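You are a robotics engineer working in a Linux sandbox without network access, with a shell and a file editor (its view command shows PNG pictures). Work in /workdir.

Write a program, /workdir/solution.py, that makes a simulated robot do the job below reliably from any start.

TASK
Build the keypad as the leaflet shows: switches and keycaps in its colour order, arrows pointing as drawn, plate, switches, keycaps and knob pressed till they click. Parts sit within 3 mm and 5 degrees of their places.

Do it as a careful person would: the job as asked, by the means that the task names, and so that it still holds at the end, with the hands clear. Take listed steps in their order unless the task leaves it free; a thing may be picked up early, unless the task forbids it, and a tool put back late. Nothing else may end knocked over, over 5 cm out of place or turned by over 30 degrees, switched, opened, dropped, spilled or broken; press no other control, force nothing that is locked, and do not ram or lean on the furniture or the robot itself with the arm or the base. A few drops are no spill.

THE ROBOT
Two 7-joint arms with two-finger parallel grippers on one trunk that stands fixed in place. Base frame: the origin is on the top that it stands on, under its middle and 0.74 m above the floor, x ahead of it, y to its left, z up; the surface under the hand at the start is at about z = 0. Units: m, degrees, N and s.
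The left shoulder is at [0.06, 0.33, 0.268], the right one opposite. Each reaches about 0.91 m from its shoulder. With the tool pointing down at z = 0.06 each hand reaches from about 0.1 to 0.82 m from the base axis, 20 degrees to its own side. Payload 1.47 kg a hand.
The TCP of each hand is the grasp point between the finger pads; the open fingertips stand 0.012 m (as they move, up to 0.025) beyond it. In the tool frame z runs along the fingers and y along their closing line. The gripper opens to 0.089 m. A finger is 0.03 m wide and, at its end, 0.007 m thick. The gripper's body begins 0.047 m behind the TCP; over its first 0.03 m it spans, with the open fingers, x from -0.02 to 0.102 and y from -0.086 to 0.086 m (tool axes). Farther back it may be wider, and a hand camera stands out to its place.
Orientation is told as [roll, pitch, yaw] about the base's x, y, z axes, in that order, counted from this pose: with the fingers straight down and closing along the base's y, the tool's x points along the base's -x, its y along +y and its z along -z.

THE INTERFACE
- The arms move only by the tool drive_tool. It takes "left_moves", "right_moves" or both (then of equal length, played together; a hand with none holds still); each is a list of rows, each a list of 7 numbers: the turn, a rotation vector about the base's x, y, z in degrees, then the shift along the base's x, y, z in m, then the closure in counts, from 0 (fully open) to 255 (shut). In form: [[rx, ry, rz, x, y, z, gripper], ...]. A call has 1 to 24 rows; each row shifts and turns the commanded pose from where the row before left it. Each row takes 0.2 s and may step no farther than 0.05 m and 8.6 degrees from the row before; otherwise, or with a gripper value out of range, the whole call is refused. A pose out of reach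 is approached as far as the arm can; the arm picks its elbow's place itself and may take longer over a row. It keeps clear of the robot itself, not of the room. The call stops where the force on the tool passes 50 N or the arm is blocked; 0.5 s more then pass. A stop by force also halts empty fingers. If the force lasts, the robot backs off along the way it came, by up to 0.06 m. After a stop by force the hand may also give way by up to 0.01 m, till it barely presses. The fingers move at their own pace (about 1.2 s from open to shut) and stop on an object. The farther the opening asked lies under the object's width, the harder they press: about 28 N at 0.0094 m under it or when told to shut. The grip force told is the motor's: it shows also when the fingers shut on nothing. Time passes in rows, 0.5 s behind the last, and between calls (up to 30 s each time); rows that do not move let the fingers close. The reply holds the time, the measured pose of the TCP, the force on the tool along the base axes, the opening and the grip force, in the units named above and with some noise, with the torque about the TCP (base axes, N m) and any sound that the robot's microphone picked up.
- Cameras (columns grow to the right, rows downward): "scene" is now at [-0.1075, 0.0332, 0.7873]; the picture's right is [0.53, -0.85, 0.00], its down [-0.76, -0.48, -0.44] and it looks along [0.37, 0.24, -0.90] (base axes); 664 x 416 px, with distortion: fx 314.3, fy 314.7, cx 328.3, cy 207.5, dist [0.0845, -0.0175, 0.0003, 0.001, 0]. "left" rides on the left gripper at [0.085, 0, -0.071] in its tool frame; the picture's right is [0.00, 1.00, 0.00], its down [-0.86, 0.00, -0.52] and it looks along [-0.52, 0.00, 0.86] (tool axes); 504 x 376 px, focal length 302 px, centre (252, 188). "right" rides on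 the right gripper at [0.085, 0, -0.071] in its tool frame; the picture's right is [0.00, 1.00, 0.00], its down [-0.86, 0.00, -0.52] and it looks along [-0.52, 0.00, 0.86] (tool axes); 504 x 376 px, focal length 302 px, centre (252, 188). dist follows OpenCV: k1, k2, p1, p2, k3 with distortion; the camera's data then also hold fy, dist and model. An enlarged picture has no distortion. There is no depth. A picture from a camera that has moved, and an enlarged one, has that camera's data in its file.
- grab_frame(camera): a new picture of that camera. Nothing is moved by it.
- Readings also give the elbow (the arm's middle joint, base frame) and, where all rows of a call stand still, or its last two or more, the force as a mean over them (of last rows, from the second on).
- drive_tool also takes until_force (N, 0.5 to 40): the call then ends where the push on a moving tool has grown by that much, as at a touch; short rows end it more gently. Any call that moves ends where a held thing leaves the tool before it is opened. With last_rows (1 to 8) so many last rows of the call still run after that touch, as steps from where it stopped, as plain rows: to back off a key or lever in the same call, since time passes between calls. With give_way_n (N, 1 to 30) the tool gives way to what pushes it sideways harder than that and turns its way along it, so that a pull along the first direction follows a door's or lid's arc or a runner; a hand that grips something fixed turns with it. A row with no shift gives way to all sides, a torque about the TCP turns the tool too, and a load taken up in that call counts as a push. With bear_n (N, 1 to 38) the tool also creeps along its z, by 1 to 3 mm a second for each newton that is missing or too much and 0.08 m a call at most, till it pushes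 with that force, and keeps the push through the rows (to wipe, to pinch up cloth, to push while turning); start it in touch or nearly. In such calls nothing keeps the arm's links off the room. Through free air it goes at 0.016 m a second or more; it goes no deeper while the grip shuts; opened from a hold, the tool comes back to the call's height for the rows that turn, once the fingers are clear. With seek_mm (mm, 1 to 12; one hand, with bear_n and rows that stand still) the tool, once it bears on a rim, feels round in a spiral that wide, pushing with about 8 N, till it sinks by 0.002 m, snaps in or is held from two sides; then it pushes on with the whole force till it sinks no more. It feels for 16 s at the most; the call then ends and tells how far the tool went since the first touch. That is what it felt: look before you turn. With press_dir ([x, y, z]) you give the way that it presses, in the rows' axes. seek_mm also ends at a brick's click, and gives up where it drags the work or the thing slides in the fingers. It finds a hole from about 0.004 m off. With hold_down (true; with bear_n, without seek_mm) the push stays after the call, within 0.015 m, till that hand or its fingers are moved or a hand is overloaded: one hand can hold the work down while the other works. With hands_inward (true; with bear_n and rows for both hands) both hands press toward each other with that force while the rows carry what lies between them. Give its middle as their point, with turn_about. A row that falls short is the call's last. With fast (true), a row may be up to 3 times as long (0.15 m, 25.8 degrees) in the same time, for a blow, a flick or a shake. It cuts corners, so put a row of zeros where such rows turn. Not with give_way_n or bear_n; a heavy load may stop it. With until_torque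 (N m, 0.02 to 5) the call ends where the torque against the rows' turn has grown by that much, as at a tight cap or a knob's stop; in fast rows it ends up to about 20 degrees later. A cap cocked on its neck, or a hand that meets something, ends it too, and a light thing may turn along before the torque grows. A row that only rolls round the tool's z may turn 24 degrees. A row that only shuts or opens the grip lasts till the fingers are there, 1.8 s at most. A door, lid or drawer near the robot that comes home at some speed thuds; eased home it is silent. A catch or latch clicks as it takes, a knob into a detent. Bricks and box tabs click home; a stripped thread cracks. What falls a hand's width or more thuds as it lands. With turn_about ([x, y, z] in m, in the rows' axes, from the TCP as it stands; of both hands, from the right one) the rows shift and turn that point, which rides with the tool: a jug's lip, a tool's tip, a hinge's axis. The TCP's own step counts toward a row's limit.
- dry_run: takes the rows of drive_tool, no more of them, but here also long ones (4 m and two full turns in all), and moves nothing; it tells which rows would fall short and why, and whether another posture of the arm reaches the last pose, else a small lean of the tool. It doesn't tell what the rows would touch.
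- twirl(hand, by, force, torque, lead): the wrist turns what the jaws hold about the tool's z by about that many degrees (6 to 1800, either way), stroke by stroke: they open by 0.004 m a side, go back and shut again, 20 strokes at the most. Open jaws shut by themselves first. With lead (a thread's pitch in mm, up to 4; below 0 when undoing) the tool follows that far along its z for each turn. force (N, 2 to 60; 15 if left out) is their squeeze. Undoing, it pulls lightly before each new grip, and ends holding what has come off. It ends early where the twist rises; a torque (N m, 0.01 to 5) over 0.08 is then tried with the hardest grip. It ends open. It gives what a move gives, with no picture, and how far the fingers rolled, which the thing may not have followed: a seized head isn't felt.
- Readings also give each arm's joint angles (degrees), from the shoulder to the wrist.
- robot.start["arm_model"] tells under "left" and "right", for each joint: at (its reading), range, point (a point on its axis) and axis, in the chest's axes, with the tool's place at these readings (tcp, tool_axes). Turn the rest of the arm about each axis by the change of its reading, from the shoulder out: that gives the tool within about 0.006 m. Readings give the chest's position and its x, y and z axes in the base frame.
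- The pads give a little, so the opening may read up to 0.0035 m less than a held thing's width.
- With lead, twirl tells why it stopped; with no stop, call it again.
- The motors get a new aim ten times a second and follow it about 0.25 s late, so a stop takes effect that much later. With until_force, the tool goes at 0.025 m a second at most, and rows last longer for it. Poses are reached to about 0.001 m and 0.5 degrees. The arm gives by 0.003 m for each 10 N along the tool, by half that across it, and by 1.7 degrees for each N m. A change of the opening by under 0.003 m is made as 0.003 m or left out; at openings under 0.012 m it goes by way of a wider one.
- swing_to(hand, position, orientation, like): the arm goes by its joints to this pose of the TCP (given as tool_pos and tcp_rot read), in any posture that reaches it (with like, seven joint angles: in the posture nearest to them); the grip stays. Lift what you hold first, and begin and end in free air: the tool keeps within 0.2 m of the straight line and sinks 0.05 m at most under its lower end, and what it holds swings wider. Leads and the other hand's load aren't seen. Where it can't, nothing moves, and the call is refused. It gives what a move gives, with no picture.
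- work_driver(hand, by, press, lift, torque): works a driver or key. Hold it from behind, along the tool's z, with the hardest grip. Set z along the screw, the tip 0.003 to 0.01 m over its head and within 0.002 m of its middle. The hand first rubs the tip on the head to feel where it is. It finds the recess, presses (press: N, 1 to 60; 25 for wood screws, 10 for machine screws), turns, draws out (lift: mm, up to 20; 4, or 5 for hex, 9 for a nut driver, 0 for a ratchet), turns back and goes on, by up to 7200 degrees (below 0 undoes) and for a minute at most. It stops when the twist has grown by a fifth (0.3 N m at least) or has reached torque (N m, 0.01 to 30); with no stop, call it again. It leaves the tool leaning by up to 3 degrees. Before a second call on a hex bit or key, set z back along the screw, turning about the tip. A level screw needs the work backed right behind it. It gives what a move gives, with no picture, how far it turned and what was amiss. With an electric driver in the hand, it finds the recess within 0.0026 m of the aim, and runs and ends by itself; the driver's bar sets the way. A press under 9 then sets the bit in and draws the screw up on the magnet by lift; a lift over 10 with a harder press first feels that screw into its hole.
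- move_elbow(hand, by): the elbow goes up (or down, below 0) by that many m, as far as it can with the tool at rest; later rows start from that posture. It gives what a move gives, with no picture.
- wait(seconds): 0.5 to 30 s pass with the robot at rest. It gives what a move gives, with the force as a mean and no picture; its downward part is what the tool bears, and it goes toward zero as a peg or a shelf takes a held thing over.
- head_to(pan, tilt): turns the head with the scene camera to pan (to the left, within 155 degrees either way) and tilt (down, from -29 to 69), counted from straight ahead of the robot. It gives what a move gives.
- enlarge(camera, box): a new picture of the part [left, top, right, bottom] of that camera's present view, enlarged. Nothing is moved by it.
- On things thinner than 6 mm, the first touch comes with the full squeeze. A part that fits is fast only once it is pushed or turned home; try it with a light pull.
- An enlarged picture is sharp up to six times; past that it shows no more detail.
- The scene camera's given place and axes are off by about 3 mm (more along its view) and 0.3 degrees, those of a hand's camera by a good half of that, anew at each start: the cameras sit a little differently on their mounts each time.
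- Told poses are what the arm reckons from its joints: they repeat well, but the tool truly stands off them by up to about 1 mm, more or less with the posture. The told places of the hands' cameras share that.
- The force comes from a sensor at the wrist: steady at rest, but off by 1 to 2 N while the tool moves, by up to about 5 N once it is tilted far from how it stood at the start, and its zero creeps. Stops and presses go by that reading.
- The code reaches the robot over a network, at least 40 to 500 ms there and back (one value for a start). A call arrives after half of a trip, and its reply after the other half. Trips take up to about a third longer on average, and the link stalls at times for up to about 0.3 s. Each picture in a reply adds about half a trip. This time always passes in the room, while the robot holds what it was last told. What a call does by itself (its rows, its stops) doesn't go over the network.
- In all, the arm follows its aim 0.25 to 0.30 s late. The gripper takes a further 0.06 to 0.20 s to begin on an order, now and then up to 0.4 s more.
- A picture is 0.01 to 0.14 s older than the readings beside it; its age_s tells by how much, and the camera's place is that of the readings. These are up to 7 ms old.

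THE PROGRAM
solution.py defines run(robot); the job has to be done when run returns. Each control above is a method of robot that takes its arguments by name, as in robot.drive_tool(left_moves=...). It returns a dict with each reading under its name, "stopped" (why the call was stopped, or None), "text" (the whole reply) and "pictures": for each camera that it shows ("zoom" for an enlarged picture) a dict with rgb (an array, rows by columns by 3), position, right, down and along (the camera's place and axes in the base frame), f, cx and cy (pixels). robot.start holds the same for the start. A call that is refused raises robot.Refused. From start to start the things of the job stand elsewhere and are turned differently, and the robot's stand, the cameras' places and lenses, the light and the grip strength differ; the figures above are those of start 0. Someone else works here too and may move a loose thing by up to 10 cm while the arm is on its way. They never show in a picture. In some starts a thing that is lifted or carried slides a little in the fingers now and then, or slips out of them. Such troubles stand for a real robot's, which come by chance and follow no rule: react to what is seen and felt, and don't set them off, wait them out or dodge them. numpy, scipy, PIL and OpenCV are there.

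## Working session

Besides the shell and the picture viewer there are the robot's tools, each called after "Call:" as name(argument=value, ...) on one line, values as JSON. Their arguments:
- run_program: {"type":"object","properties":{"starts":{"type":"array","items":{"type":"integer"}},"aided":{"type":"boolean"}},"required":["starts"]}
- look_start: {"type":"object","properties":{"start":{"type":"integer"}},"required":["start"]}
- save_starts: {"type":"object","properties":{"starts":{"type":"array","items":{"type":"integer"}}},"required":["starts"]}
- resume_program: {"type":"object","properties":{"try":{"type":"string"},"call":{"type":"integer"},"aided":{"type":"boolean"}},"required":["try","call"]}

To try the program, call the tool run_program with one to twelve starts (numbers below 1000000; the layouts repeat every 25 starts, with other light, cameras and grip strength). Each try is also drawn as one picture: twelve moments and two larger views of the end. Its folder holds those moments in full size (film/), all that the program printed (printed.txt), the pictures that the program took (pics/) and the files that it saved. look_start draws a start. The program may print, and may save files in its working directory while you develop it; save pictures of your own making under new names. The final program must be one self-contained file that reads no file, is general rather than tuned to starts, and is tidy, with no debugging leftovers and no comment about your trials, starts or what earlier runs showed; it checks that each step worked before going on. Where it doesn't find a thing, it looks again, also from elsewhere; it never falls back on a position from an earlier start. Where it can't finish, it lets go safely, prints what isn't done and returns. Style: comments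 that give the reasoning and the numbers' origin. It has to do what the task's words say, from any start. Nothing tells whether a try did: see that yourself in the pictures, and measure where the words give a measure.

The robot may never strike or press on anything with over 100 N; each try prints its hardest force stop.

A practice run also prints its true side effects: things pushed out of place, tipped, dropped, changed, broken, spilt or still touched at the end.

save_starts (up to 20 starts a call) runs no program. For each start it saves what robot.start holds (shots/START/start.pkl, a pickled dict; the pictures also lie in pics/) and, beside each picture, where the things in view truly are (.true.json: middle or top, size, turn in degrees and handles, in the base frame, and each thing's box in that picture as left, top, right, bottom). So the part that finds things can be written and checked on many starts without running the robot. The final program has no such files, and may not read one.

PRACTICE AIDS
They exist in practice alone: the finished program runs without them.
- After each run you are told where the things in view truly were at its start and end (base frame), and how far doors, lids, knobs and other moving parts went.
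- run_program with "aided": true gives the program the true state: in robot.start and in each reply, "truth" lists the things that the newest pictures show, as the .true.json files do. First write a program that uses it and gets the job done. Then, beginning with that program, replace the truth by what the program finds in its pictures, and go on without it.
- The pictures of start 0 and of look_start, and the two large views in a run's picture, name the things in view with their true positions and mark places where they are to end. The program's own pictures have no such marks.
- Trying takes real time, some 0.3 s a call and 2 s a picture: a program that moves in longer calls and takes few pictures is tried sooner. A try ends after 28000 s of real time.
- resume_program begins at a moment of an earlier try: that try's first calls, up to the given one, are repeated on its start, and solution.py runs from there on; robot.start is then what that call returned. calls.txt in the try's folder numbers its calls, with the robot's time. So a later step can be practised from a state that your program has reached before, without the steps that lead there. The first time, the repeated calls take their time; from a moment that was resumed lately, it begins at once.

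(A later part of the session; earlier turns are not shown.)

```bash
cd /workdir && cat src/g_room.py
```

```text
# ---------------------------------------------------------------------------
# Room for the hand: a map of heights, and the ways to take hold of a part
# ---------------------------------------------------------------------------

HOLDER_TOP = 6 * MM
PLATE_TOP = 21 * MM
TIP_POINTS = 48  # so many of the hand's points come first, and lie on the fingertips


def stamp(heights, shape, T):
    """Raise the map to the top of each of the shape's solids."""
    for solid in shape.solids:
        solid, cover = solid.moved(T), np.zeros(heights.shape, np.uint8)
        cv2.fillConvexPoly(cover, cv2.convexHull(np.int32(np.stack(cell_of(solid.corners)[::-1], 1))), 1)
        cells, up = np.nonzero(cover), solid.normals[:, 2] > 0.8
        tops = (solid.offsets[up] - GRID[cells] @ solid.normals[up, :2].T) / solid.normals[up, 2]
        heights[cells] = np.maximum(heights[cells], tops.min(1, initial=solid.corners[:, 2].max()))


def fixed_heights(overview, parts, base):
    """Heights of the holders, on which parts may lie, and of all that is no part of the kit."""
    near, on_table = np.zeros((2, *GRID.shape[:2]), np.float32)
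    for part in parts:
        stamp(near, part.shape, part.T)
        if part.hemmed_in:
            # What seemed to stand beside it may be a shadow or a stain, so from now on the fingers feel their way.
            near[np.linalg.norm(GRID - part.T[:2, 3], axis=-1) < part.size[0] / 2 + 0.03] = 1
        if not part.small:
            underside = apply(part.T, part_points(part))
            on_table[cell_of(underside[underside[:, 2] < 4 * MM])] = 1
    near, on_table = (cv2.dilate(mask, disc(0.009)) > 0 for mask in (near, on_table))
    grey = overview.best("grey") > 0.5
    # What is broad and neither the table top nor a part on it is a holder. The rest, like the tray, is up to 3 cm high.
    covered = ~overview.bare & overview.seen
    holders = np.float32(HOLDER_TOP * patches(covered & ~on_table, 0.04))
    heights = holders.copy()
    heights[patches(covered & ~grey & ~near, 0.014)] = 0.03
    # The arm's flange, the margin that the robot keeps from it, the arm's column, and the foot of the camera mast.
    for centre, radius, top in ((base, 0.063, 0.009), (base, 0.059, 0.02), (base, 0.048, 0.2), ((0, 0), 0.055, 0.2)):
        heights[np.linalg.norm(GRID - centre, axis=-1) < radius] = top
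    return holders, np.maximum(heights, overview.leaflets).astype(np.float32)


def hand_points(closed, opened):
    """Points on the hand in the tool frame, with the fingers anywhere between two openings."""
    tip, points = tip_reach(closed) / MM, []
    for back in (0, 7, 14, 21, 28, 35, 45, 55):
        outer = opened / MM / 2 + np.interp(back, (0, 20, 35, 55), (8, 11, 20, 42))
        if back == 0:
            across = np.linspace(closed / MM / 2, outer, 4)
        else:
            across = (outer,) if back < 30 else (outer, outer - 12, 0)
        points += [(x, side * y, tip - back) for x in np.linspace(-15, 15, 6) for y in across for side in (1, -1)]
    # Beyond the fingers: the camera, then the gripper's body and the wrist as a cylinder 100 mm across.
    points += [(x, y, z) for x in (60, 85, 106) for y in (-26, 0, 26) for z in (-44, -110)]
    return np.vstack([np.array(points) * MM] + [ring(100, z, sides=12) for z in (-70, -140, -220, -300)])


def part_points(part):
    """Points on the underside of a part."""
    x, y = (np.linspace(-size / 2, size / 2, round(size / 0.008) + 1) for size in part.size[:2])
    return np.stack(np.meshgrid(x, y, [0.0]), -1).reshape(-1, 3)


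class Obstacles:
    """The fixed things and some parts, with three margins: wide, narrow, and one that lets the fingers graze them."""

    def __init__(self, fixed, parts):
        self.heights = fixed.copy()
        for part in parts:
            stamp(self.heights, part.shape, part.T)
        self.limits = dict(wide=cv2.dilate(self.heights, disc(4.5 * MM)) + MM,
                           narrow=cv2.dilate(self.heights, disc(1.5 * MM)) + MM, grazing=self.heights - MM)

    def clear(self, poses, points, margin="wide"):
        """For each pose: whether all points stay above everything."""
        placed = points @ np.swapaxes(poses[..., :3, :3], -1, -2) + poses[..., None, :3, 3]
        return np.all(placed[..., 2] > self.limits[margin][cell_of(placed)], -1)


# width: between the gripped faces. seat: height of its underside in the built keypad. entry: the height at which it
# first meets the keypad on its way down. fine: (x, height) of the fingertips with which it can be built in; the
# fingers are 30 wide and the keys 19 apart, so they stand off toward the end of the row that is still empty.
# faces: (x, width, length, lower and upper end) of where it can be held for merely moving it. All in mm.
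Kind = namedtuple("Kind", "width seat entry fine faces")
KINDS = {
    "case": Kind(50, 0, 0, (), [(x, 50, 28, 1.2, 15) for x in (0, -25, 25, -48, 48)]),
    "board": Kind(9, 11.7, 15, ((32, 5),), ((40, 9, 0, 3.5, 10), (40, 6, 0, 10, 19))),
    "plate": Kind(50, 16, 32, [(x, z) for z in (-1.5, 1.3) for x in (0, -20, 20)],
                  [(x, 50, 28, 0, 5) for x in (0, -25, 25)]),
    "switch": Kind(14.5, 16, 21, ((5, 6.3), (5, 7.3)), ((0, 14.5, 13, 1.2, 11.6),)),
    "cap": Kind(18.2, 27.6, 31.2, ((6.5, 1.3), (6.5, 4)), ((0, 18.2, 15, 0, 11.2),)),
    "knob": Kind(20, 23, 32, ((0, 3), (0, 7.3), (7, 3), (7, 7.3)), ((0, 20, 0, 0, 15),)),
}
LEANS = (-29, 45)  # with the fingertips on the table: beyond these the camera or the wrist comes down on things

# tool: its pose in the part's frame. askew: how far the closing fingers will turn the part. width and opening in m.
# tow: if not 0, the part can't be lifted in this grasp, and is only drawn so far along its x over the table.
Grasp = namedtuple("Grasp", "tool askew width opening fine cost tow", defaults=[0])


def seat_of(part):
    return pose((part.x * MM, 0, KINDS[part.kind].seat * MM))


def assembly(parts):
    """The shape of the case with these parts in it. The plate covers the board and most of the case."""
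    covered = any(part.kind == "plate" for part in parts)
    shape = Shape().add(case_shape(), np.eye(4), 0.2 if covered else 1)
    for part in parts:
        shape.add(part.shape, seat_of(part), {"board": 0 if covered else 0.5, "plate": 1}.get(part.kind, 0.5))
    return shape


def gripping(x, height, yaw, width):
    """The pose in a part's frame of the upright tool with its fingertips at that x and height (mm)."""
    return tool_pose(x * MM, 0, height * MM + tip_reach(width * MM), yaw)


def opening_for(part, width, askew=0):
    """Leaves 4 mm on each side of a small part and 5.5 mm on a long one, whose ends are known less well."""
    across = width * (math.cos(math.radians(askew)) + abs(math.sin(math.radians(askew))))
    return round(across + (8 if part.small else 11)) * MM


def fine_grasps(part):
    """Upright grasps that close across the row, with the camera at either end."""
    kind = KINDS[part.kind]
    opening = opening_for(part, kind.width)
    return [Grasp(gripping(x, height, yaw, kind.width), 0, kind.width * MM, opening, True, 0.7 * rank)
            for rank, (x, height) in enumerate(kind.fine) for yaw in (0, 180)]


def rough_grasps(part, T):
    """All grasps that hold the part at T well enough to carry it and to set it down more upright."""
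    grasps = []
    for x, width, length, low, high in KINDS[part.kind].faces:
        middle = np.array([x, 0, (low + high) / 2])
        along, upward = np.linspace(-0.5, 0.5, 5) * length, np.linspace(-0.45, 0.45, 10) * (high - low)
        face = np.stack(np.meshgrid(along, [0], upward), -1).reshape(-1, 3)
        askews = (0, -15, 15, -28, 28, -41, 41) if part.small and length else (0,)
        for yaw in range(0, 360, 15 if not length else 90 if part.small else 180):
            up = T[2, :3] @ turn((0, 0, yaw))
            if abs(up[1]) > 0.55:
                continue
            for slant in (0, -10, 10, -19, 19, -23, -27, 27, 36, 45):
                lean = wrap(math.degrees(math.atan2(up[0], up[2])) + slant)
                if abs(lean) > 33 and not part.small:
                    continue
                axes = tool_pose(0, 0, 0, 0, lean)[:3, :3]
                # Set down, the part is still tilted by what the hand can't make up.
                rest = np.clip(lean, *LEANS)
                resting = tool_pose(0, 0, 0, 0, rest)[:3, :3] @ axes.T
                foot = (face @ resting.T)[:, 2].min() - 1.2
                for offset, depth in product((0, -3, 3, -6, 6, -10, 10, -14, 14), np.arange(-6, 9, 1.2)):
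                    tips = axes @ (offset, 0, depth)
                    edge = tips + np.outer(np.linspace(-15, 15, 11), axes[:, 0])
                    # The pads are 28 wide and end 1.5 mm before the tips.
                    local = (face - tips) @ axes
                    share = np.mean((np.abs(local[:, 0]) < 14) & (local[:, 2] < -1.5))
                    # The board widens right below each of its faces, and has sockets 3.5 mm high farther out.
                    floor = np.where(np.abs(edge[:, 0]) < 5.5, low, 3.5) - middle[2] + 0.6
                    if share < 0.22 or (part.kind == "board" and (edge[:, 2] < floor).any()):
                        continue
                    fall = max(0, foot - (edge @ resting.T)[:, 2].min())
                    # Best are much pad on the face, a square and central hold, and a part that ends level on the table.
                    cost = 6 + 1 / share + abs(slant) / 15 + abs(offset) / 15 + abs(x) / 30 * bool(length)
                    cost += abs(lean - rest) / 4 + fall / 2
                    tool = pose(middle * MM, turn((0, 0, yaw))) @ pose(tips * MM, axes)
                    tool = tool @ pose((0, 0, -tip_reach(width * MM)))
                    # The case weighs 6 N and slanting pads hold 0.2 N m: gripped near one end, it would swing down.
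                    lever = x + tips[0] * math.cos(math.radians(yaw))
                    tow = math.copysign(0.04, lever) if part.kind == "case" and abs(lever) > 30 - abs(slant) / 2 else 0
                    grasps += [Grasp(tool, askew, width * MM, opening_for(part, width, askew), False,
                                     cost + abs(askew) / 9 + 8 * bool(tow), tow) for askew in askews]
    if part.kind == "board":
        # Where the encoder is out of reach, the lower corners of leaning fingers hold the board by its thin edges.
        for x, yaw, lean, depth, tow in product((-45, -25, 0), (0, 180), (-15, -23, 15, 23), (0.9, 2, 3), (-0.04, 0)):
            corner = tool_pose(x * MM, 0, -depth * MM, yaw, lean)
            tool = corner @ pose((math.copysign(0.015, lean), 0, -tip_reach(0.03)))
            grasps.append(Grasp(tool, 0, 0.03, opening_for(part, 30), False, (25 if tow else 40) - depth, tow))
    if part.small:
        # However it lies, an upright pinch across its middle at least gets it to a free place.
        width, middle = 1.2 * part.size[0], apply(T, part.middle)
        for yaw, x, depth in product(range(0, 360, 30), (0, -9, 9), (4, 1.5, -1)):
            tool = inverse(T) @ tool_pose(*middle, yaw) @ pose((x * MM, 0, depth * MM - tip_reach(width)))
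            grasps.append(Grasp(tool, 0, width, width + 0.012, False, 50 + abs(x) / 9 - depth / 2))
    return grasps


def stances(part, T, grasp):
    """The poses that the part at T may be said to have in the grasp: turned by its symmetry or by the fingers."""
    if grasp.fine:
        return [T @ flat(0, 0, 0, yaw) for yaw in range(0, 360, part.symmetry)]
    middle = apply(T, part.middle)
    return [flat(*middle, grasp.askew) @ pose(-middle) @ T]
```

```bash
cd /workdir && sed -n 1,440p src/h_job.py
```

```text
# ---------------------------------------------------------------------------
# The job
# ---------------------------------------------------------------------------

# Where the camera looks straight down from 0.4 m (x, y, yaw of the tool). The first three cover the work place.
LOOKOUTS = ((0.31, 0.37, -90), (0.31, 0.28, 90), (0.30, 0.03, 90))
MORE_LOOKOUTS = ((0.18, 0.10, 120), (0.25, -0.10, 0), (0.24, 0.50, -110), (0.40, 0.45, 180))
HOVER = 0.045  # clears every loose part, and what slips out of the fingers doesn't fall far
BACK = pose((0, 0, -HOVER))
TOUCH = 4  # N, twice the error of the force sensor while the tool moves
ATTEMPTS = 24  # for each part; a part that fell needs up to five to be upright in the hand again


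class Setback(Exception):
    """A step didn't work out; the job goes on from what is then seen."""


class Builder:
    """Builds the keypad with the left hand. The case stands for the keypad, and its shape grows with each step."""

    def __init__(self, robot):
        self.hand = Hand(robot, "left")
        self.parts = kit()
        self.keypad = self.parts[0]
        self.built = []
        self.oriented = False
        self.shaken = False  # something went wrong with the plate since the board was last seen in its place
        self.waywardness = 0  # after many attempts at one part, grasps from changing sides are favoured
        self.vain_searches = 0  # in a row
        self.doubts = []  # a part for each check that only half succeeded
        self.unreached = []  # tool poses that the arm failed to get to
        self.held = None  # (part, grasp, the part's pose in the tool frame)
        self.hold = 0.0  # the opening at which it is held
        self.holders = np.zeros(GRID.shape[:2], np.float32)
        self.fixed = self.holders + 0.03
        self.gains = None

    # -- moving ---------------------------------------------------------------

    def lying(self):
        """The things that lie on the table, as far as they have been found."""
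        held = self.held and self.held[0]
        return [part for part in self.parts if part.T is not None and part is not held and part not in self.built]

    def obstacles(self, *ignored):
        return Obstacles(self.fixed, [part for part in self.lying() if part not in ignored])

    def route(self, goal, then=(), lifts=(0, 0.05, 0.14)):
        """Poses that lead clear of everything to goal, from where the arm can go on to the poses in then."""
        hand, start, obstacles = self.hand, self.hand.aim, self.obstacles()
        points = hand_points(hand.opening, max(hand.opening, 0.03))
        if self.held:
            points = np.vstack([points, apply(self.held[2], part_points(self.held[0]))])
        asked = 0
        for lift, radius in product(lifts, (None, 0.3, 0.23)):
            level = max(start[2, 3], goal[2, 3]) + lift
            ends = [raised(T, level - T[2, 3]) for T in (start, goal)] if lift else [start, goal]
            # At a middling radius the upright hand turns freely, clear of both its own base and the leaflet.
            vias = [flat(*hand.base, z, bearing) @ tool_pose(radius, 0, 0, twist)
                    for _, bearing, z, twist in hand.polar(np.array(ends))] if radius else []
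            stops = [start, ends[0], *vias, ends[1], goal]
            poses = [T for A, B in zip(stops, stops[1:]) if A is not B for T in hand.arc(A, B)]
            between = np.array(poses[1:-1]).reshape(-1, 4, 4)
            if obstacles.clear(between, points).all() and hand.reaches(between[1:]).all():
                if hand.can_follow(poses + list(then)):
                    return poses
                asked += 1
                if asked == 3:
                    break
        return None

    def follow(self, poses, **options):
        if not self.hand.move(*poses, **options):
            self.unreached.append(poses[-1])
            raise Setback("the arm was stopped on its way")

    def go(self, goals, then=lambda goal: ()):
        """Go to the first of the goals that can be reached, on a low way if there is one."""
        *choices, tried = tee(goals, 3)
        for lifts, choice in zip(((0, 0.05), (0.14,)), choices):
            for goal in choice:
                poses = self.route(goal, then(goal), lifts)
                if poses:
                    self.follow(poses, step=0.04)
                    return goal
        self.unreached += tried
        raise Setback("the arm finds no way")

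    def barred(self, goal):
        """Whether the arm has failed twice to get to that tool pose, or to one right above it."""
        return sum(is_near(raised(T, goal[2, 3] - T[2, 3]), goal, 10, 10) for T in self.unreached) > 1

    def straighten_arm(self):
        """Reset the arm's posture in free air if it has drifted far."""
        hand = self.hand
        if abs(hand.joints[2]) > 45 and not self.held:
            _, bearing, _, twist = hand.polar(hand.aim)
            # Farther to the right than 55 degrees the mast is in the way.
            self.go([flat(*hand.base, 0.17, max(bearing, -55)) @ tool_pose(0.25, 0, 0, np.clip(twist, 60, 300))])
            hand.upright_elbow()

    def sidestep(self):
        """Get out of a tight corner by the free step of 7 cm that leads nearest to the air over the work place."""
        steps = [0.07 * np.array(step) / np.linalg.norm(step) for step in product((1, 0, -1), repeat=3) if any(step)]
        goals = [pose(step) @ self.hand.aim for step in steps if step[2] >= 0]
        goals.sort(key=lambda T: np.linalg.norm(T[:3, 3] - (*WORK_PLACE, 0.2)))
        poses = next(filter(None, (self.route(goal, lifts=(0,)) for goal in goals)), None)
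        if poses:
            self.hand.move(*poses)

    def viewpoints(self, point, distance, yaws, leans=(0,)):
        """Free tool poses from which the camera looks at the point."""
        poses = np.array([tool_pose(0, 0, 0, yaw, lean) for lean in leans for yaw in yaws])
        cameras = poses @ self.hand.mount
        poses[:, :3, 3] = point - distance * cameras[:, :3, 2] - cameras[:, :3, 3]
        return poses[self.hand.reaches(poses) & self.obstacles().clear(poses, hand_points(0, FULL_OPENING))]

    # -- looking --------------------------------------------------------------

    def past_load(self, view, margin=1.5 * MM):
        """Note in a view what the held part hides."""
        if self.held:
            view.blockers += [(solid.moved(self.hand.T @ self.held[2]), margin) for solid in self.held[0].shape.solids]
        return view

    def survey(self, wanted):
        """Look over the table from above; while a wanted part is still missing, look closer and from more places."""
        hand, before = self.hand, self.keypad.T
        sought = [part for part in self.parts if part not in self.built]
        stands, views = [], []
        # A search that has failed is repeated from slightly different places.
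        aside = 0.025 * turn((0, 0, 130 * self.vain_searches))[0] * bool(self.vain_searches)
        for lookouts in (LOOKOUTS, MORE_LOOKOUTS):
            for x, y, yaw in lookouts:
                poses = self.viewpoints(aside + (x, y, 0), 0.4, (yaw,), (31,))
                if not any(map(self.route, poses)):
                    continue
                stands.append(self.go(poses))
                if self.gains is None and hand.opening > 0.088:
                    hand.calibrate()
                views.append(hand.picture())
            if not views:
                raise Setback("the hand gets to no place to look from")
            overview = Overview(views)
            if self.gains is None:
                self.gains = overview.gains
            self.holders, self.fixed = fixed_heights(overview, self.lying(), hand.base)
            leads = self.identify(sought, overview, stands)
            self.holders, self.fixed = fixed_heights(overview, self.lying(), hand.base)
            for part in wanted:
                self.follow_up(part, leads.get(part, []))
            if all(part.T is not None for part in wanted):
                break
        self.vain_searches = self.vain_searches + 1 if any(part.T is None for part in wanted) else 0
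        # Only the plate's holes tell the keypad's ends apart from above.
        stayed = before is not None and self.keypad.T is not None and is_near(before, self.keypad.T, 8, 8)
        if len(self.built) < 2 and not stayed:
            self.oriented = False

    def likely_places(self, part, overview):
        """Level poses of the part's middle where the overview shows something like it; none if it is where it was."""
        ground = self.holders.copy()
        if part is not self.keypad and self.keypad.T is not None:
            # A part that fell may lie on the keypad, and then shows at another place in each view.
            stamp(ground, case_shape(), self.keypad.T)
            ground[ground > 0.01] = PLATE_TOP if len(self.built) > 1 else CASE_TOP * MM
        scores = overview.patches_like(part, ground + 7 * MM) if part.small else overview.edges_like(part)
        places = [raised(T, ground[cell_of(T[:3, 3])] + part.middle[2]) for T in overview.candidates(part, scores, 5)]
        if part.T is None:
            return places
        still_there = any(part.lies_at(T, 0.008) and (part.small or abs(wrap(yaw_of(T) - yaw_of(part.T), 180)) < 8)
                          for T in places)
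        return [] if still_there else [part.place()] + places

    def identify(self, parts, overview, stands):
        """Enlarge each part's likely places from where they are seen best. Returns all fits with their qualities."""
        pending, fits = {part: self.likely_places(part, overview) for part in parts}, {}
        while pending := {part: places for part, places in pending.items() if places}:
            jobs = []
            for part, places in pending.items():
                outline = apply(places[0], rect(*(part.size[:2] / MM + 12), 0))
                sight = [view.colours(outline[None])[1].sum() - np.linalg.norm((view.eye - places[0][:3, 3])[:2])
                         for view in overview.views]
                jobs.append((np.argmax(sight), part, places.pop(0), outline))
            for index, part, place, outline in sorted(jobs, key=lambda job: -job[0]):
                settled = [other for other in self.lying() if other is not part and not pending.get(other)]
                if part.small and any(other.small and other.lies_at(place, 0.007) for other in settled):
                    continue
                if not is_near(self.hand.aim, stands[index], 20, 5):
                    self.go([stands[index]])
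                view = self.hand.look(outline, 1.1)
                last = part.T if part.T is not None and part.lies_at(place, MM) else None
                T, quality = self.examine(part, view, place, last)
                best = all(quality > other for other, _ in fits.setdefault(part, []))
                fits[part].append((quality, T))
                # A middling fit may be a stripe or a shadow of that colour, so the other places get their turn.
                if best and self.accept(part, view, T, quality, 3 * MM) and quality > 0.76:
                    pending[part] = []
        return fits

    def follow_up(self, part, fits):
        """While a part is missing, look closely and from several sides at the poor fits that came nearest to it."""
        for quality, T in sorted(fits, key=lambda entry: -entry[0])[:2]:
            for side in (0, 120, 240):
                poses = self.viewpoints(apply(T, part.middle), 0.2, np.add(side, (0, 30, -30)), (15, -10, 35))
                if part.T is not None or quality < 0.35 or not any(map(self.route, poses)):
                    continue
                self.go(poses)
                view = self.hand.look(apply(T, part.shape.corners()), 2.2 if part.small else 1.3)
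                self.accept(part, view, *self.examine(part, view, part.place(T), T), 1.7 * MM)

    def examine(self, part, view, place, last):
        """The pose and the quality of the part's best fit with its middle near place; last is a hint."""
        if not part.small:
            return recognise_long(view, part, place, last)
        screens = [] if self.keypad.T is None else [solid.moved(self.keypad.T) for solid in self.keypad.shape.solids]
        silhouette = Silhouette(view, part, self.gains, place[:3, 3], screens)
        view.blockers += [(solid, -0.2 * MM) for solid in screens]
        return recognise_small(view, silhouette, last)

    def accept(self, part, view, T, quality, doubt):
        """Check a fit, and rest it on what it lies on if its height is off by no more than doubt."""
        # A part in plain sight shows 0.8 or more of its edges in their places, a chance fit up to about 0.6. It takes
        # less to believe that a thing is still where it was.
        if quality < (0.52 if part.T is not None and is_near(T, part.T, 3, 3) else 0.62 if part.small else 0.68):
            return False
        level = tilt_of(T) < (4 if part.small else 2) and T[2, 2] > 0
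        if level:
            T = part.place(T) @ pose(-part.middle)
        lowest = min(T[2, 3], apply(T, part.shape.corners())[:, 2].min())
        # The picture tells the distance of a small part poorly, above all of a tumbled one; but it can't float.
        grounds, support = (0, HOLDER_TOP, PLATE_TOP), self.support(part, T) if part.small else np.inf
        if not level and support < MM:
            grounds, doubt = (0,), 8 * MM
        elif lowest > HOLDER_TOP > support - MM:
            grounds, doubt = (HOLDER_TOP,), 10 * MM
        if lowest < -max(doubt, 6 * MM):
            return False
        error = min((ground - lowest for ground in grounds), key=abs)
        part.T = slid(view, part, T, (0, 0, 1), error) if abs(error) < doubt else T
        return True

    def support(self, part, T):
        """The height of the highest thing that a small part at T may rest on."""
        heights = Obstacles(self.fixed, [other for other in self.lying() if not other.small]).limits["wide"]
        return heights[cell_of(apply(T, part.shape.corners()))].max() - MM

    def refine(self, part):
        """Look closely at a part from where the hand is; False if it isn't about where it was."""
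        view = self.past_load(self.hand.look(apply(part.T, part.shape.corners()), 2 if part.small else 1.15))
        if part is not self.keypad or tilt_of(part.T) > 0.1:
            return self.accept(part, view, *self.examine(part, view, part.place(), part.T), 1.7 * MM)
        # The keypad stands level. Its row fits nearly as well one key further on, so that is tried as well.
        guesses = shifted(part.T, 2.5 * MM) + [part.T @ pose((x * MM, 0, 0)) for x in (-19, -6, 6, 19)]
        # Past the plate in the hand too little of it is seen to tell its yaw anew.
        yaw = 0.1 if self.held and self.held[0].kind == "plate" else 8
        return self.accept(part, view, *search(view, part.shape, guesses, (8, 8, 0.3, 0.1, 0.1, yaw), part.T), 1.7 * MM)

    def relocate(self, part):
        if not self.refine(part):
            part.lose()
            raise Setback(f"the {part.name} has moved")

    def look_in_hand(self):
        """Measure how the held part sits between the fingers; False if it can't be made out."""
        part, grasp, inside = self.held
        view = self.hand.look(apply(self.hand.T @ inside, part.shape.corners()), 1.5 if part.small else 1.1)
        tool, nominal = self.hand.T, inverse(grasp.tool)
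        slips = ((0, 0), (-2, 0), (2, 0), (0, 2), (0, -2), (0, 4), (0, 6))
        guesses = [tool @ pose((x * MM, 0, z * MM)) @ inside for x, z in slips]
        # The pads set the yaw of a small square part more exactly than the picture does.
        yaw = 0.05 if part.kind in ("switch", "cap") and abs(self.hand.opening - grasp.width) < 1.5 * MM else 4
        expected = tool @ inside @ flat(0, 0, 0, -yaw_of(grasp.tool @ inside) if yaw < 1 and grasp.fine else 0)
        T, quality = search(view, part.shape, guesses, (3, 3, 2, 3, 3, yaw), expected)
        if quality < 0.55:
            return False
        # The picture tells the direction to the part well, but its distance only to 0.7 mm. That is weighed against
        # where it was gripped: to 0.45 mm across the pads and, since parts slide downward, to 1.2 mm along them.
        sight = apply(T, part.middle) - view.eye
        sight /= np.linalg.norm(sight)
        spread = np.array([0.45, 1, 1.2])
        offset = (apply(inverse(tool) @ T, part.middle) - apply(nominal, part.middle)) / spread
        along = sight @ tool[:3, :3] / spread
        T = pose(-sight * np.clip(offset @ along / (along @ along + 0.7 ** -2), -2.5 * MM, 2.5 * MM)) @ T
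        self.held = part, grasp, inverse(tool) @ T
        return True

    # -- taking and putting down ----------------------------------------------

    def seat(self, part, keypad=None):
        return (self.keypad.T if keypad is None else keypad) @ seat_of(part)

    def remaining(self):
        return [part for part in self.parts[1:] if part not in self.built]

    def usable(self, part, keypad, obstacles=None):
        """The fine grasps with which the hand can put the part into a keypad at that pose."""
        obstacles = obstacles or self.obstacles(part, self.keypad)
        goals = [(grasp, self.seat(part, keypad) @ grasp.tool) for grasp in fine_grasps(part)]
        # The upright tool stays 12 mm farther from the arm's axis than it has to, for seeking and for corrections.
        return [grasp for grasp, goal in goals if self.hand.reaches(goal) and self.hand.polar(goal)[0] > 0.195
                and obstacles.clear(goal, hand_points(grasp.width, grasp.opening)) and not self.barred(goal)]

    def grasps(self, part, T, grasps, obstacles):
        """Of the grasps, those that have room with the part at T, best first, each with the part's pose in it."""
        hand, groups, found = self.hand, {}, []
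        for grasp in grasps:
            groups.setdefault((grasp.width, grasp.opening, grasp.askew, grasp.fine), []).append(grasp)
        for key, group in groups.items():
            pairs = list(product(group, stances(part, T, group[0])))
            goals, points = np.array([U @ grasp.tool for grasp, U in pairs]), hand_points(*key[:2])
            free = np.flatnonzero(hand.reaches(goals) & (goals[:, 2, 2] < -0.69))
            for some in (points[:TIP_POINTS], points):
                free = free[obstacles.clear(goals[free], some, "narrow" if group[0].fine else "grazing")]
            goals = goals[free]
            radius, _, _, twist = hand.polar(goals @ WRIST).T
            # Tight places cost more, and so do poses near the ends of the arm's range.
            costs = 2.5 * ~obstacles.clear(goals, points) + 12 * ~obstacles.clear(goals, points, "narrow")
            costs += np.clip(0.21 - radius, 0, 1) * 150 + np.clip(np.abs(twist - 180) - 130, 0, 90) / 15
            # The robot seldom lets the fingertips come nearer than 9 cm to the arm's own axis.
            costs += 40 * (hand.polar(goals @ pose((0, 0, tip_reach(key[0]))))[:, 0] < 0.09)
            # Of grasps that are equally good, the one that the hand is nearest to.
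            costs += np.abs(twist - hand.polar(hand.aim @ WRIST)[3]) / 200
            costs += np.linalg.norm(goals[:, :2, 3] - hand.aim[:2, 3], axis=1) * 20
            costs += self.waywardness * np.cos(np.radians(twist) + self.waywardness)
            found += [(cost + pairs[i][0].cost, *pairs[i]) for cost, i in zip(costs, free)]
        # One grasp for each attitude of the hand is enough: if the arm can't do it, it can't do the others.
        best = {}
        for _, grasp, U in sorted(found, key=lambda entry: entry[0]):
            best.setdefault((grasp.tow, *np.rint(1000 * (U @ grasp.tool)[:3, :2].ravel())), (grasp, U))
        return [(grasp, U) for grasp, U in best.values() if not grasp.tow or self.can_tow(part, U, grasp, obstacles)]

    def can_tow(self, part, T, grasp, obstacles):
        """Whether there is room to draw the part from T, for the hand and for the end that goes ahead."""
        stroke, points = np.array([T @ pose((share * grasp.tow, 0, 0)) for share in (0.5, 1)]), part_points(part)
        ahead = points[np.sign(grasp.tow) * points[:, 0] > part.size[0] / 2 - abs(grasp.tow) / 2]
        return (obstacles.clear(stroke, ahead, "grazing") & self.hand.reaches(stroke @ grasp.tool)
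                & obstacles.clear(stroke @ grasp.tool, hand_points(grasp.width, grasp.opening), "grazing")).all()

    def choose(self, part, fine, *ignored):
        """The best grasp that the arm can get to, with the part's pose in it and the way there; or None."""
        obstacles = self.obstacles(part, *ignored)
        for grasps in (lambda: fine, lambda: rough_grasps(part, part.T)):
            for grasp, T in self.grasps(part, part.T, grasps(), obstacles)[:10]:
                poses = self.route(T @ grasp.tool @ BACK, [T @ pose((x, 0, 0)) @ grasp.tool for x in (0, grasp.tow)])
                if poses:
                    return grasp, T, poses
        return None

    def reach_for(self, part, fine):
        """Hover over the part with open fingers, after a close look; returns the grasp and the part's pose in it."""
        hand = self.hand
        for looks in range(3):
            choice = self.choose(part, fine)
            if choice:
                grasp, T, poses = choice
                arrived = looks > 1 or (looks and is_near(hand.aim, poses[-1], 12, 10))
                hand.set_opening(grasp.opening)
                self.follow(poses, step=0.04)
                if arrived:
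                    return grasp, T
                hand.grip(grasp.opening)
            elif looks:
                return None, None
            else:
                poses = self.viewpoints(part.T[:3, 3], 0.2, range(0, 360, 30), (0, -20, 25))[:12]
                if not any(map(self.route, poses)):
                    return None, None
                self.go(poses)
            if not self.refine(part):
                # It may only be hidden from this side.
                T = part.T
                part.lose()
                self.follow_up(part, [(1, T)])
                if part.T is None:
                    raise Setback(f"the {part.name} has moved")
            for other in self.neighbours(part, 0.025):
                if other.small and not looks:
                    self.refine(other)

    def neighbours(self, part, distance):
        """The things that lie beside a part, within that distance of it, nearest first."""
        outline = apply(part.T, part_points(part))[:, None, :2]
        gaps = {other: np.linalg.norm(outline - apply(other.T, part_points(other))[:, :2], axis=-1).min()
                for other in self.lying()
                if other is not part and (other.small or part.T[2, 3] < other.T[2, 3] + 0.015)}
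        return sorted((other for other in gaps if gaps[other] < distance), key=gaps.get)

    def take(self, part, fine=()):
        """Pick the part up, with one of the fine grasps if possible; False if the fingers have no room."""
        hand = self.hand
        grasp, T = self.reach_for(part, fine)
        if grasp is None:
            return False
        goal = T @ grasp.tool
        if hand.lower(goal, TOUCH):
            short = hand.T[2, 3] - goal[2, 3]
            if short > 1.5 * MM:
                self.note_touch()
                raise Setback(f"a finger met something beside the {part.name}")
            hand.rise(0.7 * MM)
        hand.grip(0)
        error = abs(hand.opening - grasp.width)
        # A small part may have turned between the fingers; only the stem of a switch is narrower than 6 mm.
        if hand.opening < 6 * MM if part.small else error > 3.5 * MM:
            hand.grip(grasp.opening)
            raise Setback(f"the fingers missed the {part.name}")
        self.held, self.hold = (part, grasp, inverse(hand.T) @ T), hand.opening
        if error > 2 * MM:
            self.distrust_grasp()
        if not grasp.tow:
            self.lift(part, goal)
        return True

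    def lift(self, part, start):
        """Draw the part back along the fingers. Within 8 cm of the arm's axis it would catch on the arm's foot."""
        nearest = min(apply(part.T, part_points(part))[:, :2] - self.hand.base, key=np.linalg.norm)
        away = pose((*nearest * max(0, 0.085 / np.linalg.norm(nearest) - 1), 0))
        self.follow([start @ pose((0, 0, -0.012)), away @ start @ pose((0, 0, -0.03)), away @ start @ BACK])
        self.check_hold()

    def note_touch(self):
        """Something unseen stands under the fingers or their load: keep off that spot from now on."""
        points = hand_points(self.hand.opening, self.hand.opening)[:TIP_POINTS]
        if self.held:
            points = np.vstack([points, apply(self.held[2], part_points(self.held[0]))])
        points = apply(self.hand.T, points)
        np.maximum.at(self.fixed, cell_of(points), points[:, 2].min())

    def distrust_grasp(self):
        """From now on the held part is only good for being put down and taken anew."""
        part, grasp, inside = self.held
        self.held = part, grasp._replace(fine=False), inside

    def check_hold(self):
        if self.hand.opening < self.hold - 2 * MM:
            self.distrust_grasp()
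            raise Setback(f"the {self.held[0].name} slips in the fingers")
```

```bash
cd /workdir && sed -n 441,873p src/h_job.py
```

```text
    def let_go(self):
        part, grasp, inside = self.held
        part.T, self.held = self.hand.T @ inside, None
        self.hand.grip(self.hand.opening + 6 * MM)

    def free_places(self, part, yaw):
        """Level poses for the part on the bare table, those with much room and a short way there first."""
        taken = (self.obstacles(part).heights > 0) | (np.abs(GRID - WORK_PLACE) > (0.2, 0.25)).any(-1)
        room = ndimage.distance_transform_edt(~taken) * CELL
        spots = GRID[::6, ::6][room[::6, ::6] > part.size[1] / 2 + 0.008]
        radius = np.linalg.norm(spots - self.hand.base, axis=1)
        # While the keypad's place isn't known, the part goes back to where it came from.
        start = part.T if self.keypad.T is None else self.hand.T
        cost = np.linalg.norm(spots - start[:2, 3], axis=1) + 3 * np.clip(0.25 - radius, 0, 1)
        cost -= 6 * np.minimum(room[cell_of(spots)], 0.04 + part.size[0] / 4)
        outline = part_points(part)
        for spot in spots[np.argsort(cost)]:
            for change in sorted(range(-180, 180, 15), key=abs):
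                T = flat(*spot, 0, yaw + change)
                if room[cell_of(apply(T, outline))].min() > 0.008:
                    yield T

    def setting_down(self):
        """Tool poses that set the held part down where it can be taken for building or, if it is the case, built on."""
        hand = self.hand
        part, _, inside = self.held
        obstacles, points = self.obstacles(), hand_points(hand.opening, hand.opening + 6 * MM)
        # The tool leans so that the part is as upright as can be, and is lowered till the part or a finger touches.
        tool = tool_pose(0, 0, 0, 0, np.clip(math.degrees(math.atan2(inside[0, 2], -inside[2, 2])), *LEANS))
        lowest = np.vstack([apply(tool @ inside, part.shape.corners()), apply(tool, points[:TIP_POINTS])])[:, 2].min()
        upright = (tool @ inside)[2, 2] > 0.7
        yaw = yaw_of(tool @ inside) if upright else 0
        tool = flat(0, 0, 0, -yaw) @ pose((*-apply(tool @ inside, part.middle)[:2], -lowest)) @ tool
        if not upright:
            # It has to be taken again and turned further, with a hand that leans the other way.
            lying, wanted = tool @ inside, rough_grasps(part, tool @ inside)
            least = min((grasp.cost for grasp in wanted), default=0)
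            wanted = [grasp for grasp in wanted if grasp.cost < least + 6]
        else:
            usable = part is not self.keypad and self.keypad.T is not None and self.usable(part, self.keypad.T)
            lying, wanted = np.eye(4), usable or fine_grasps(part)

        def suits(T):
            return self.workable(T) if part is self.keypad else self.grasps(part, T @ lying, wanted, obstacles)

        offered = []
        for choosy in (True, False):
            for T in self.free_places(part, yaw + yaw_of(hand.T @ pose(rotation=DOWN))):
                if any(is_near(T, other, 30, 100) for other in offered):
                    continue
                if hand.reaches(T @ tool) and obstacles.clear(raised(T @ tool, 5 * MM), points):
                    if not choosy or suits(T):
                        offered.append(T)
                        yield T @ tool

    def set_down(self):
        """Bring the held part onto the table, feeling the way: something may have been put there meanwhile."""
        hand = self.hand
        self.check_hold()
        self.look_in_hand()
        for force in (3, 8):
            hover = self.go((raised(T, HOVER) for T in islice(self.setting_down(), 12)), lambda T: [raised(T, -HOVER)])
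            self.check_hold()
            hand.lower(raised(hover, -HOVER - 3 * MM), force)
            self.check_hold()
            # If the touch comes early at two places, the part just hangs lower than it seemed to; 8 N swing it back.
            if hand.T[2, 3] < hover[2, 3] - HOVER + 6 * MM or force == 8:
                return
            self.note_touch()
            self.follow([hover])

    def put_aside(self):
        """Leave the held part in a free place."""
        hand, (part, grasp, _) = self.hand, self.held
        if grasp.tow:
            # The case's 6 N and the sensor's error with a leaning tool (5 N) must not pass for an obstacle.
            hand.lower(pose(grasp.tow * part.T[:3, 0]) @ raised(hand.aim, MM), 16)
        else:
            self.set_down()
        self.let_go()
        if part.T[2, 2] > 0.7:
            part.T = flat(*apply(part.T, part.middle)[:2], 0, yaw_of(part.T))
        hand.move(hand.aim @ BACK)

    def shift(self, part):
        """Move a part to a better place; if a neighbour leaves the fingers no room, move that first."""
        if self.take(part):
            return self.put_aside()
        near = self.neighbours(part, 0.04)
        blocker = next((other for count, other in enumerate(near, 1) if self.choose(part, (), *near[:count])), None)
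        if blocker and self.take(blocker):
            return self.put_aside()
        try:
            self.nudge(part)
        finally:
            # Even if nothing was pushed, a new survey is worth while: what seemed to be in the way may be gone.
            part.lose()

    def nudge(self, part):
        """Push a part that can't be gripped, like a plate that leans on the case, 3 cm toward the open table."""
        hand, obstacles = self.hand, self.obstacles(part)
        corners, points, pushes = apply(part.T, part.shape.corners()), hand_points(0, 0), []
        room = np.sqrt(CELL * ndimage.distance_transform_edt(obstacles.heights < corners[:, 2].min() + 2 * MM))
        for angle, aside, yaw in product(range(0, 360, 30 if part.small else 90), (0, -0.15, 0.15), (90, 270, 0, 180)):
            frame = flat(0, 0, 0, yaw_of(part.T) + angle)
            x, y, z = apply(inverse(frame), corners).T
            back = x < x.min() + 3 * MM
            # The shut fingertips, 30 by 16 mm, come down 4 mm behind the part, level with the middle of that side.
            start = frame @ tool_pose(x.min() - (0.012 if yaw % 180 else 0.019), y[back].mean() + aside * np.ptp(y),
                                      max(z[back].mean() - MM, 1.5 * MM) + tip_reach(0), yaw)
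            way = 0.034 * frame[:3, 0]
            stroke = np.array([pose(share * way) @ start for share in (0, 0.5, 1)])
            if hand.reaches(stroke).all() and obstacles.clear(stroke, points, "narrow").all():
                merit = room[cell_of(corners + way)].mean() - np.linalg.norm(WORK_PLACE - (part.T[:3, 3] + way)[:2])
                pushes.append((merit + 0.02 * obstacles.clear(stroke, points).all(), stroke))
        hand.grip(0)
        for _, stroke in sorted(pushes, key=lambda push: -push[0])[:12]:
            poses = self.route(raised(stroke[0], HOVER), stroke)
            if poses:
                self.follow(poses, step=0.04)
                if not hand.lower(stroke[0], 3):
                    hand.lower(stroke[-1], 6)
                return self.follow([hand.T @ BACK])
        part.hemmed_in = True
        raise Setback(f"the fingers can't get at the {part.name}")

    # -- building -------------------------------------------------------------

    def workable(self, T):
        """Whether the remaining parts can be built into a keypad at that pose."""
        obstacles = self.obstacles(self.keypad, *self.remaining()[:1])
        return tilt_of(T) < 2 and all(self.usable(part, T, obstacles) for part in self.remaining())

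    def orient(self):
        """Turn the keypad's frame so that the orange label is on its -y side, as in the leaflet."""
        keypad, shares = self.keypad, {}
        # The label is on the side wall, from x = -53 to -21 mm; it is looked for on both walls.
        label = np.stack(np.meshgrid(np.linspace(-50, -24, 14), [-25.2], np.linspace(4, 9, 3)), -1)[0] * MM
        for half_turn in (0, 180):
            T = keypad.T @ flat(0, 0, 0, half_turn)
            poses = self.viewpoints(T[:3, 3], 0.21, yaw_of(T) + np.array([90, 65, 115, 45, 135]), (0, 12))
            if any(map(self.route, poses)):
                self.go(poses)
                self.relocate(keypad)
                points = apply(keypad.T @ flat(0, 0, 0, half_turn), label)
                rgb, _ = self.hand.look(points.reshape(-1, 3), 2).colours(points)
                rgb = rgb * self.gains
                shares[half_turn] = np.mean(likeness(rgb / rgb.mean(-1, keepdims=True), "label"))
        if not shares:
            raise Setback("the case's label can't be seen")
        # If only one wall can be seen, the label is on the other unless it shows on this one.
        half_turn = max((0, 180), key=lambda angle: shares.get(angle, 0.35))
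        keypad.T = keypad.T @ flat(0, 0, 0, half_turn)
        self.oriented = True

    def insert(self):
        """Lower the held part into its seat; if it meets the rim, work it in."""
        hand, keypad = self.hand, self.keypad
        part, grasp, _ = self.held
        kind, snaps = KINDS[part.kind], hand.snaps
        lead = (kind.entry - kind.seat) * MM

        def seated():
            self.check_hold()
            return hand.snaps > snaps or hand.T[2, 3] - goal[2, 3] < limit

        for _ in range(2):
            hover = self.go([raised(self.seat(part) @ grasp.tool, HOVER)], lambda T: [raised(T, -HOVER)])
            self.check_hold()
            if not self.refine(keypad):
                # The load can hide nearly all of the keypad, so it gets a second look from the side.
                self.go([pose(side * keypad.T[:3, 1]) @ hover for side in (0.055, -0.055)])
                self.relocate(keypad)
                self.go([raised(self.seat(part) @ grasp.tool, HOVER)])
            if not self.ready(part):
                raise Setback("the keypad has moved")
            sits_well = self.sits_well()
            self.follow([raised(self.seat(part) @ inverse(self.held[2]), lead + 7 * MM)])
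            self.check_hold()
            # A dark part can be misjudged against the dark holes, so it gets a second look against another background.
            if not sits_well and not self.sits_well():
                self.distrust_grasp()
                raise Setback(f"the {part.name} has slid in the fingers")
            self.line_up()
            goal = self.seat(part) @ inverse(self.held[2])
            self.follow([raised(goal, lead + 3.5 * MM)])
            hand.move(raised(goal, -3 * MM), step=1.5 * MM, until_force=TOUCH)
            # Parts that have to be pressed stop 1 to 1.6 mm over their seats, and heights are known to 1 mm.
            limit = min(2.4 * MM, 0.6 * lead)
            if not seated():
                hand.wiggle(1.5 if part.small else 0.4)
                # A small part is now either in or on the rim. Seeking when it is in would only drag the keypad round.
                limit = min(3.4 * MM, 0.85 * lead) if part.small else limit
            for _ in range(2):
                if seated() or not hand.seek():
                    break
            # Once it has entered, the part draws the light keypad along with it.
            keypad.T = pose((*(hand.T - goal)[:2, 3], 0)) @ keypad.T
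            if seated():
                return self.let_go()
            self.follow([raised(hand.aim, 0.02)], step=0.004)
        self.distrust_grasp()
        raise Setback(f"the {part.name} doesn't go into its seat")

    def sits_well(self):
        """Whether the held part is seen near enough to its proper place in the fingers; if so, that measure is kept."""
        part, grasp, _ = held = self.held
        limits = (3, 5) if part.small else (7, 8)
        if self.look_in_hand() and is_near(grasp.tool @ self.held[2], np.eye(4), *limits, part.kind == "knob"):
            return True
        self.held = held
        return False

    def line_up(self):
        """Measure the keypad right below the held part. Both are seen by one camera, whose own errors then cancel."""
        keypad, part = self.keypad, self.held[0]
        view = self.hand.look(apply(self.seat(part), rect(56, 56, 5) if part.small else rect(135, 55, 0)), 1.1)
        firm = (1.5, 1.5, 0.02, 0.02, 0.02, 0.5)
        T, quality = search(self.past_load(view, 0.7 * MM), keypad.shape, shifted(keypad.T, 2 * MM), firm, keypad.T)
        if quality > 0.6:
            keypad.T = T

    def nearest_grip(self, part):
        """Of the tool poses that put the part in, the one for which the hand has to turn least."""
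        goals = [self.seat(part) @ grasp.tool for grasp in self.usable(part, self.keypad.T)]
        if not goals:
            raise Setback("the keypad has moved")
        return min(goals, key=lambda goal: round(np.linalg.norm(rotation_between(self.hand.aim, goal))))

    def press(self, part):
        """Push the part with the shut fingertips, a few newtons more at a time, till it clicks."""
        hand = self.hand
        yaw = yaw_of(inverse(self.seat(part)) @ self.nearest_grip(part) @ pose(rotation=DOWN))
        home = self.seat(part) @ gripping(KINDS[part.kind].fine[0][0], part.size[2] / MM, yaw, 0)
        # The fingers shut above the part and, on the plate, above the encoder's shaft (33 mm).
        above = raised(home, 0.008 if part.small else 0.015)
        if np.linalg.norm(hand.aim[:2, 3] - home[:2, 3]) > 0.025 or not is_near(hand.aim, home, 150, 10):
            self.go([raised(home, HOVER)])
        self.follow([raised(hand.aim, above[2, 3] - hand.aim[2, 3])])
        hand.grip(0)
        self.follow([above])
        snaps, rest = hand.snaps, hand.force
        hand.move(raised(home, -2 * MM), step=1.5 * MM, until_force=TOUCH)
        for _ in range(24):
            push = hand.force - rest
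            # Push fits take up to about 35 N, and at 50 N the robot stops by itself.
            if hand.snaps > snaps or push[2] > 44:
                break
            # The arm gives 0.3 mm a newton, and pushes sideways as it bends: steer that away.
            row = np.r_[0, 0, 0, np.clip(0.12 * push[:2], -0.8, 0.8) * MM, -0.3 * min(5, 46 - push[2]) * MM]
            if not hand.drive([row, np.zeros(6), np.zeros(6)], loaded=True):
                break
        hand.move(raised(home, 2 * MM), step=0.004, loaded=True)

    def inspect(self, part):
        """Look at the keypad from above with the fingers open, and tell whether the part lies in its place."""
        hand, keypad = self.hand, self.keypad
        others = [other for other in self.built if other is not part]
        hand.set_opening(0.06)
        self.go([raised(self.nearest_grip(part), 0.05)])
        hand.grip(0.06)
        self.relocate(keypad)
        seat = self.seat(part)
        view = hand.look(apply(seat, part.shape.corners()), 1.7 if part.small else 1.15)
        if part.small:
            # An empty hole has much the same outline as a switch.
            silhouette = Silhouette(view, part, self.gains, apply(seat, part.middle))
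            if part not in self.built and silhouette.shares(silhouette.painted(seat))[0] < 0.2:
                return False
            view.blockers += [(solid.moved(keypad.T), -0.2 * MM) for solid in assembly(others).solids]
        # Held to the seat's height, a part that stands on the rim fits only well beside its place.
        T, quality = search(view, part.shape, shifted(seat, MM), (3, 3, 0.05, 0.1, 0.1, 3), seat)
        return quality > 0.55 and is_near(T, seat, 2.2, 4, part.kind == "knob")

    def in_seat(self, part):
        """Whether the part, as last seen, lies in its place or needs only a push to get there."""
        limits = (1.9, 2) if part.kind == "board" else (3, 6)
        return any(is_near(part.T @ flat(0, 0, 0, yaw), self.seat(part), *limits, part.kind == "knob")
                   for yaw in range(0, 360, part.symmetry))

    def add(self, part):
        """From now on the part belongs to the keypad."""
        self.built.append(part)
        self.shaken = False
        self.keypad.shape, self.keypad.symmetry = assembly(self.built), 360

    def check_board(self):
        """Nothing holds the board till the plate is on, so a plate that fell or jammed may have knocked it out."""
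        board, self.shaken = self.built[0], False
        if not self.inspect(board):
            board.lose(self.seat(board))
            self.built, self.keypad.shape = [], case_shape()
            raise Setback("the board has left its place")

    def ready(self, part):
        """Whether the part is in the hand in such a way that it can go straight into the keypad as that now stands."""
        held, grasp, _ = self.held
        return (held is part and grasp.fine and self.oriented and not self.shaken and self.workable(self.keypad.T)
                and any(np.allclose(grasp.tool, other.tool) for other in self.usable(part, self.keypad.T)))

    def fetch(self, part):
        """Do the next thing toward having the part in the hand or in its seat; True if it is."""
        keypad = self.keypad
        if not self.held:
            if not self.workable(keypad.T):
                return self.shift(keypad)
            if not self.oriented:
                self.orient()
            if self.in_seat(part):
                return True
            if self.shaken:
                if part in self.neighbours(keypad, 0.006):
                    return self.shift(part)
                self.check_board()
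            if not self.take(part, self.usable(part, keypad.T)):
                return self.shift(part)
        return self.ready(part) or self.put_aside()

    def attempt(self, part):
        """Do what is next needed to get the part in; returns True once it is."""
        hand, keypad = self.hand, self.keypad
        self.straighten_arm()
        missing = [thing for thing in (keypad, part) if thing.T is None and thing not in self.built]
        if missing:
            if self.held:
                self.put_aside()
            self.survey(missing)
            # A long part that has fallen on the case hides it.
            if keypad.T is None and self.built and part.T is not None and part not in self.built:
                if part.T[2, 3] > 0.011 and np.linalg.norm(part.T[:2, 3] - keypad.lost) < 0.06:
                    return self.shift(part)
            for thing in missing:
                if thing.T is None:
                    raise Setback(f"the {thing.name} is nowhere to be seen")
        if part not in self.built:
            if not self.fetch(part):
                return False
            snaps = hand.snaps
            try:
                if self.held:
                    self.insert()
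                if part.kind != "board" and hand.snaps == snaps:
                    self.press(part)
            finally:
                if hand.snaps > snaps and not self.held:
                    self.add(part)
        seen = self.inspect(part)
        if part in self.built:
            if not seen:
                self.doubt(part, "clicked, but isn't seen in its place")
        elif seen:
            if part.kind != "board":
                self.doubt(part, "is seen in its place, but no click was heard")
            self.add(part)
        else:
            part.lose(self.seat(part))
            raise Setback(f"the {part.name} isn't in its place")
        return True

    def doubt(self, part, remark):
        """A step whose check only half succeeds is repeated twice; then the job goes on, and says so."""
        self.doubts.append(part)
        if self.doubts.count(part) < 3:
            raise Setback(f"the {part.name} {remark}")
        print(f"Not certain: the {part.name} {remark}.")

    def back_off(self):
        """Get clear after a setback, and feel whether the fingers still hold something."""
        hand = self.hand
        if hand.T[2, 3] < 0.09:
            hand.move(hand.aim @ pose((0, 0, -min(HOVER, 0.1 - hand.T[2, 3]))))
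        if self.held:
            hand.grip(0)
            self.hold = hand.opening
            if hand.opening < 2 * MM:
                self.held[0].lose(hand.T)
                self.held = None

    def empty_hand(self):
        """Put down whatever is still held: in a free place if there is a way, else straight down."""
        try:
            if self.held:
                self.put_aside()
        except Setback:
            if self.held:
                self.hand.lower(raised(self.hand.aim, -self.hand.aim[2, 3]), 3)
                self.let_go()

    def withdraw(self, home):
        """Take the hand clear of the work and, if there is a way, back to where it began."""
        self.hand.move(self.hand.aim @ pose((0, 0, -0.08)))
        poses = self.route(home)
        if poses:
            self.hand.move(*poses, step=0.04)

    def build(self):
        """Work through the leaflet's steps; returns what stopped the job, or None."""
        for part in self.remaining():
            trouble = f"the {part.name} can't be got into the hand the right way"
            for count in range(ATTEMPTS):
                self.waywardness = 2 * max(0, count - 5) * (count % 3 == 0)
                # The board may have to be put back before the plate can go on.
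                due, before = part if part in self.built else self.remaining()[0], self.hand.aim
                try:
                    if self.attempt(due) and due is part:
                        break
                except (Setback, self.hand.robot.Refused, ValueError) as setback:
                    # A refused call, or a fit that finds nothing to hold on to, is got over in the same way.
                    trouble, self.shaken = str(setback), due.kind == "plate" and len(self.built) == 1
                    self.back_off()
                    if is_near(self.hand.aim, before, 5, 5):
                        self.sidestep()
                if self.vain_searches == 4:
                    return trouble
            else:
                return trouble
        return None


def run(robot):
    # The left hand reaches everything, so the right one is put out of its way, turning with its arm.
    right = Hand(robot, "right")
    right.rise(0.04)
    right.move(*right.arc(right.aim, tool_pose(0.3, -0.5, 0.34, right.polar(right.T)[3] - 35)), step=0.04)
    builder = Builder(robot)
    builder.hand.rise(0.03)
    home = builder.hand.aim
    trouble = builder.build()
    builder.empty_hand()
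    builder.withdraw(home)
    if trouble:
        print(f"Stopped: {trouble}. Not built in:", ", ".join(part.name for part in builder.remaining()))
```

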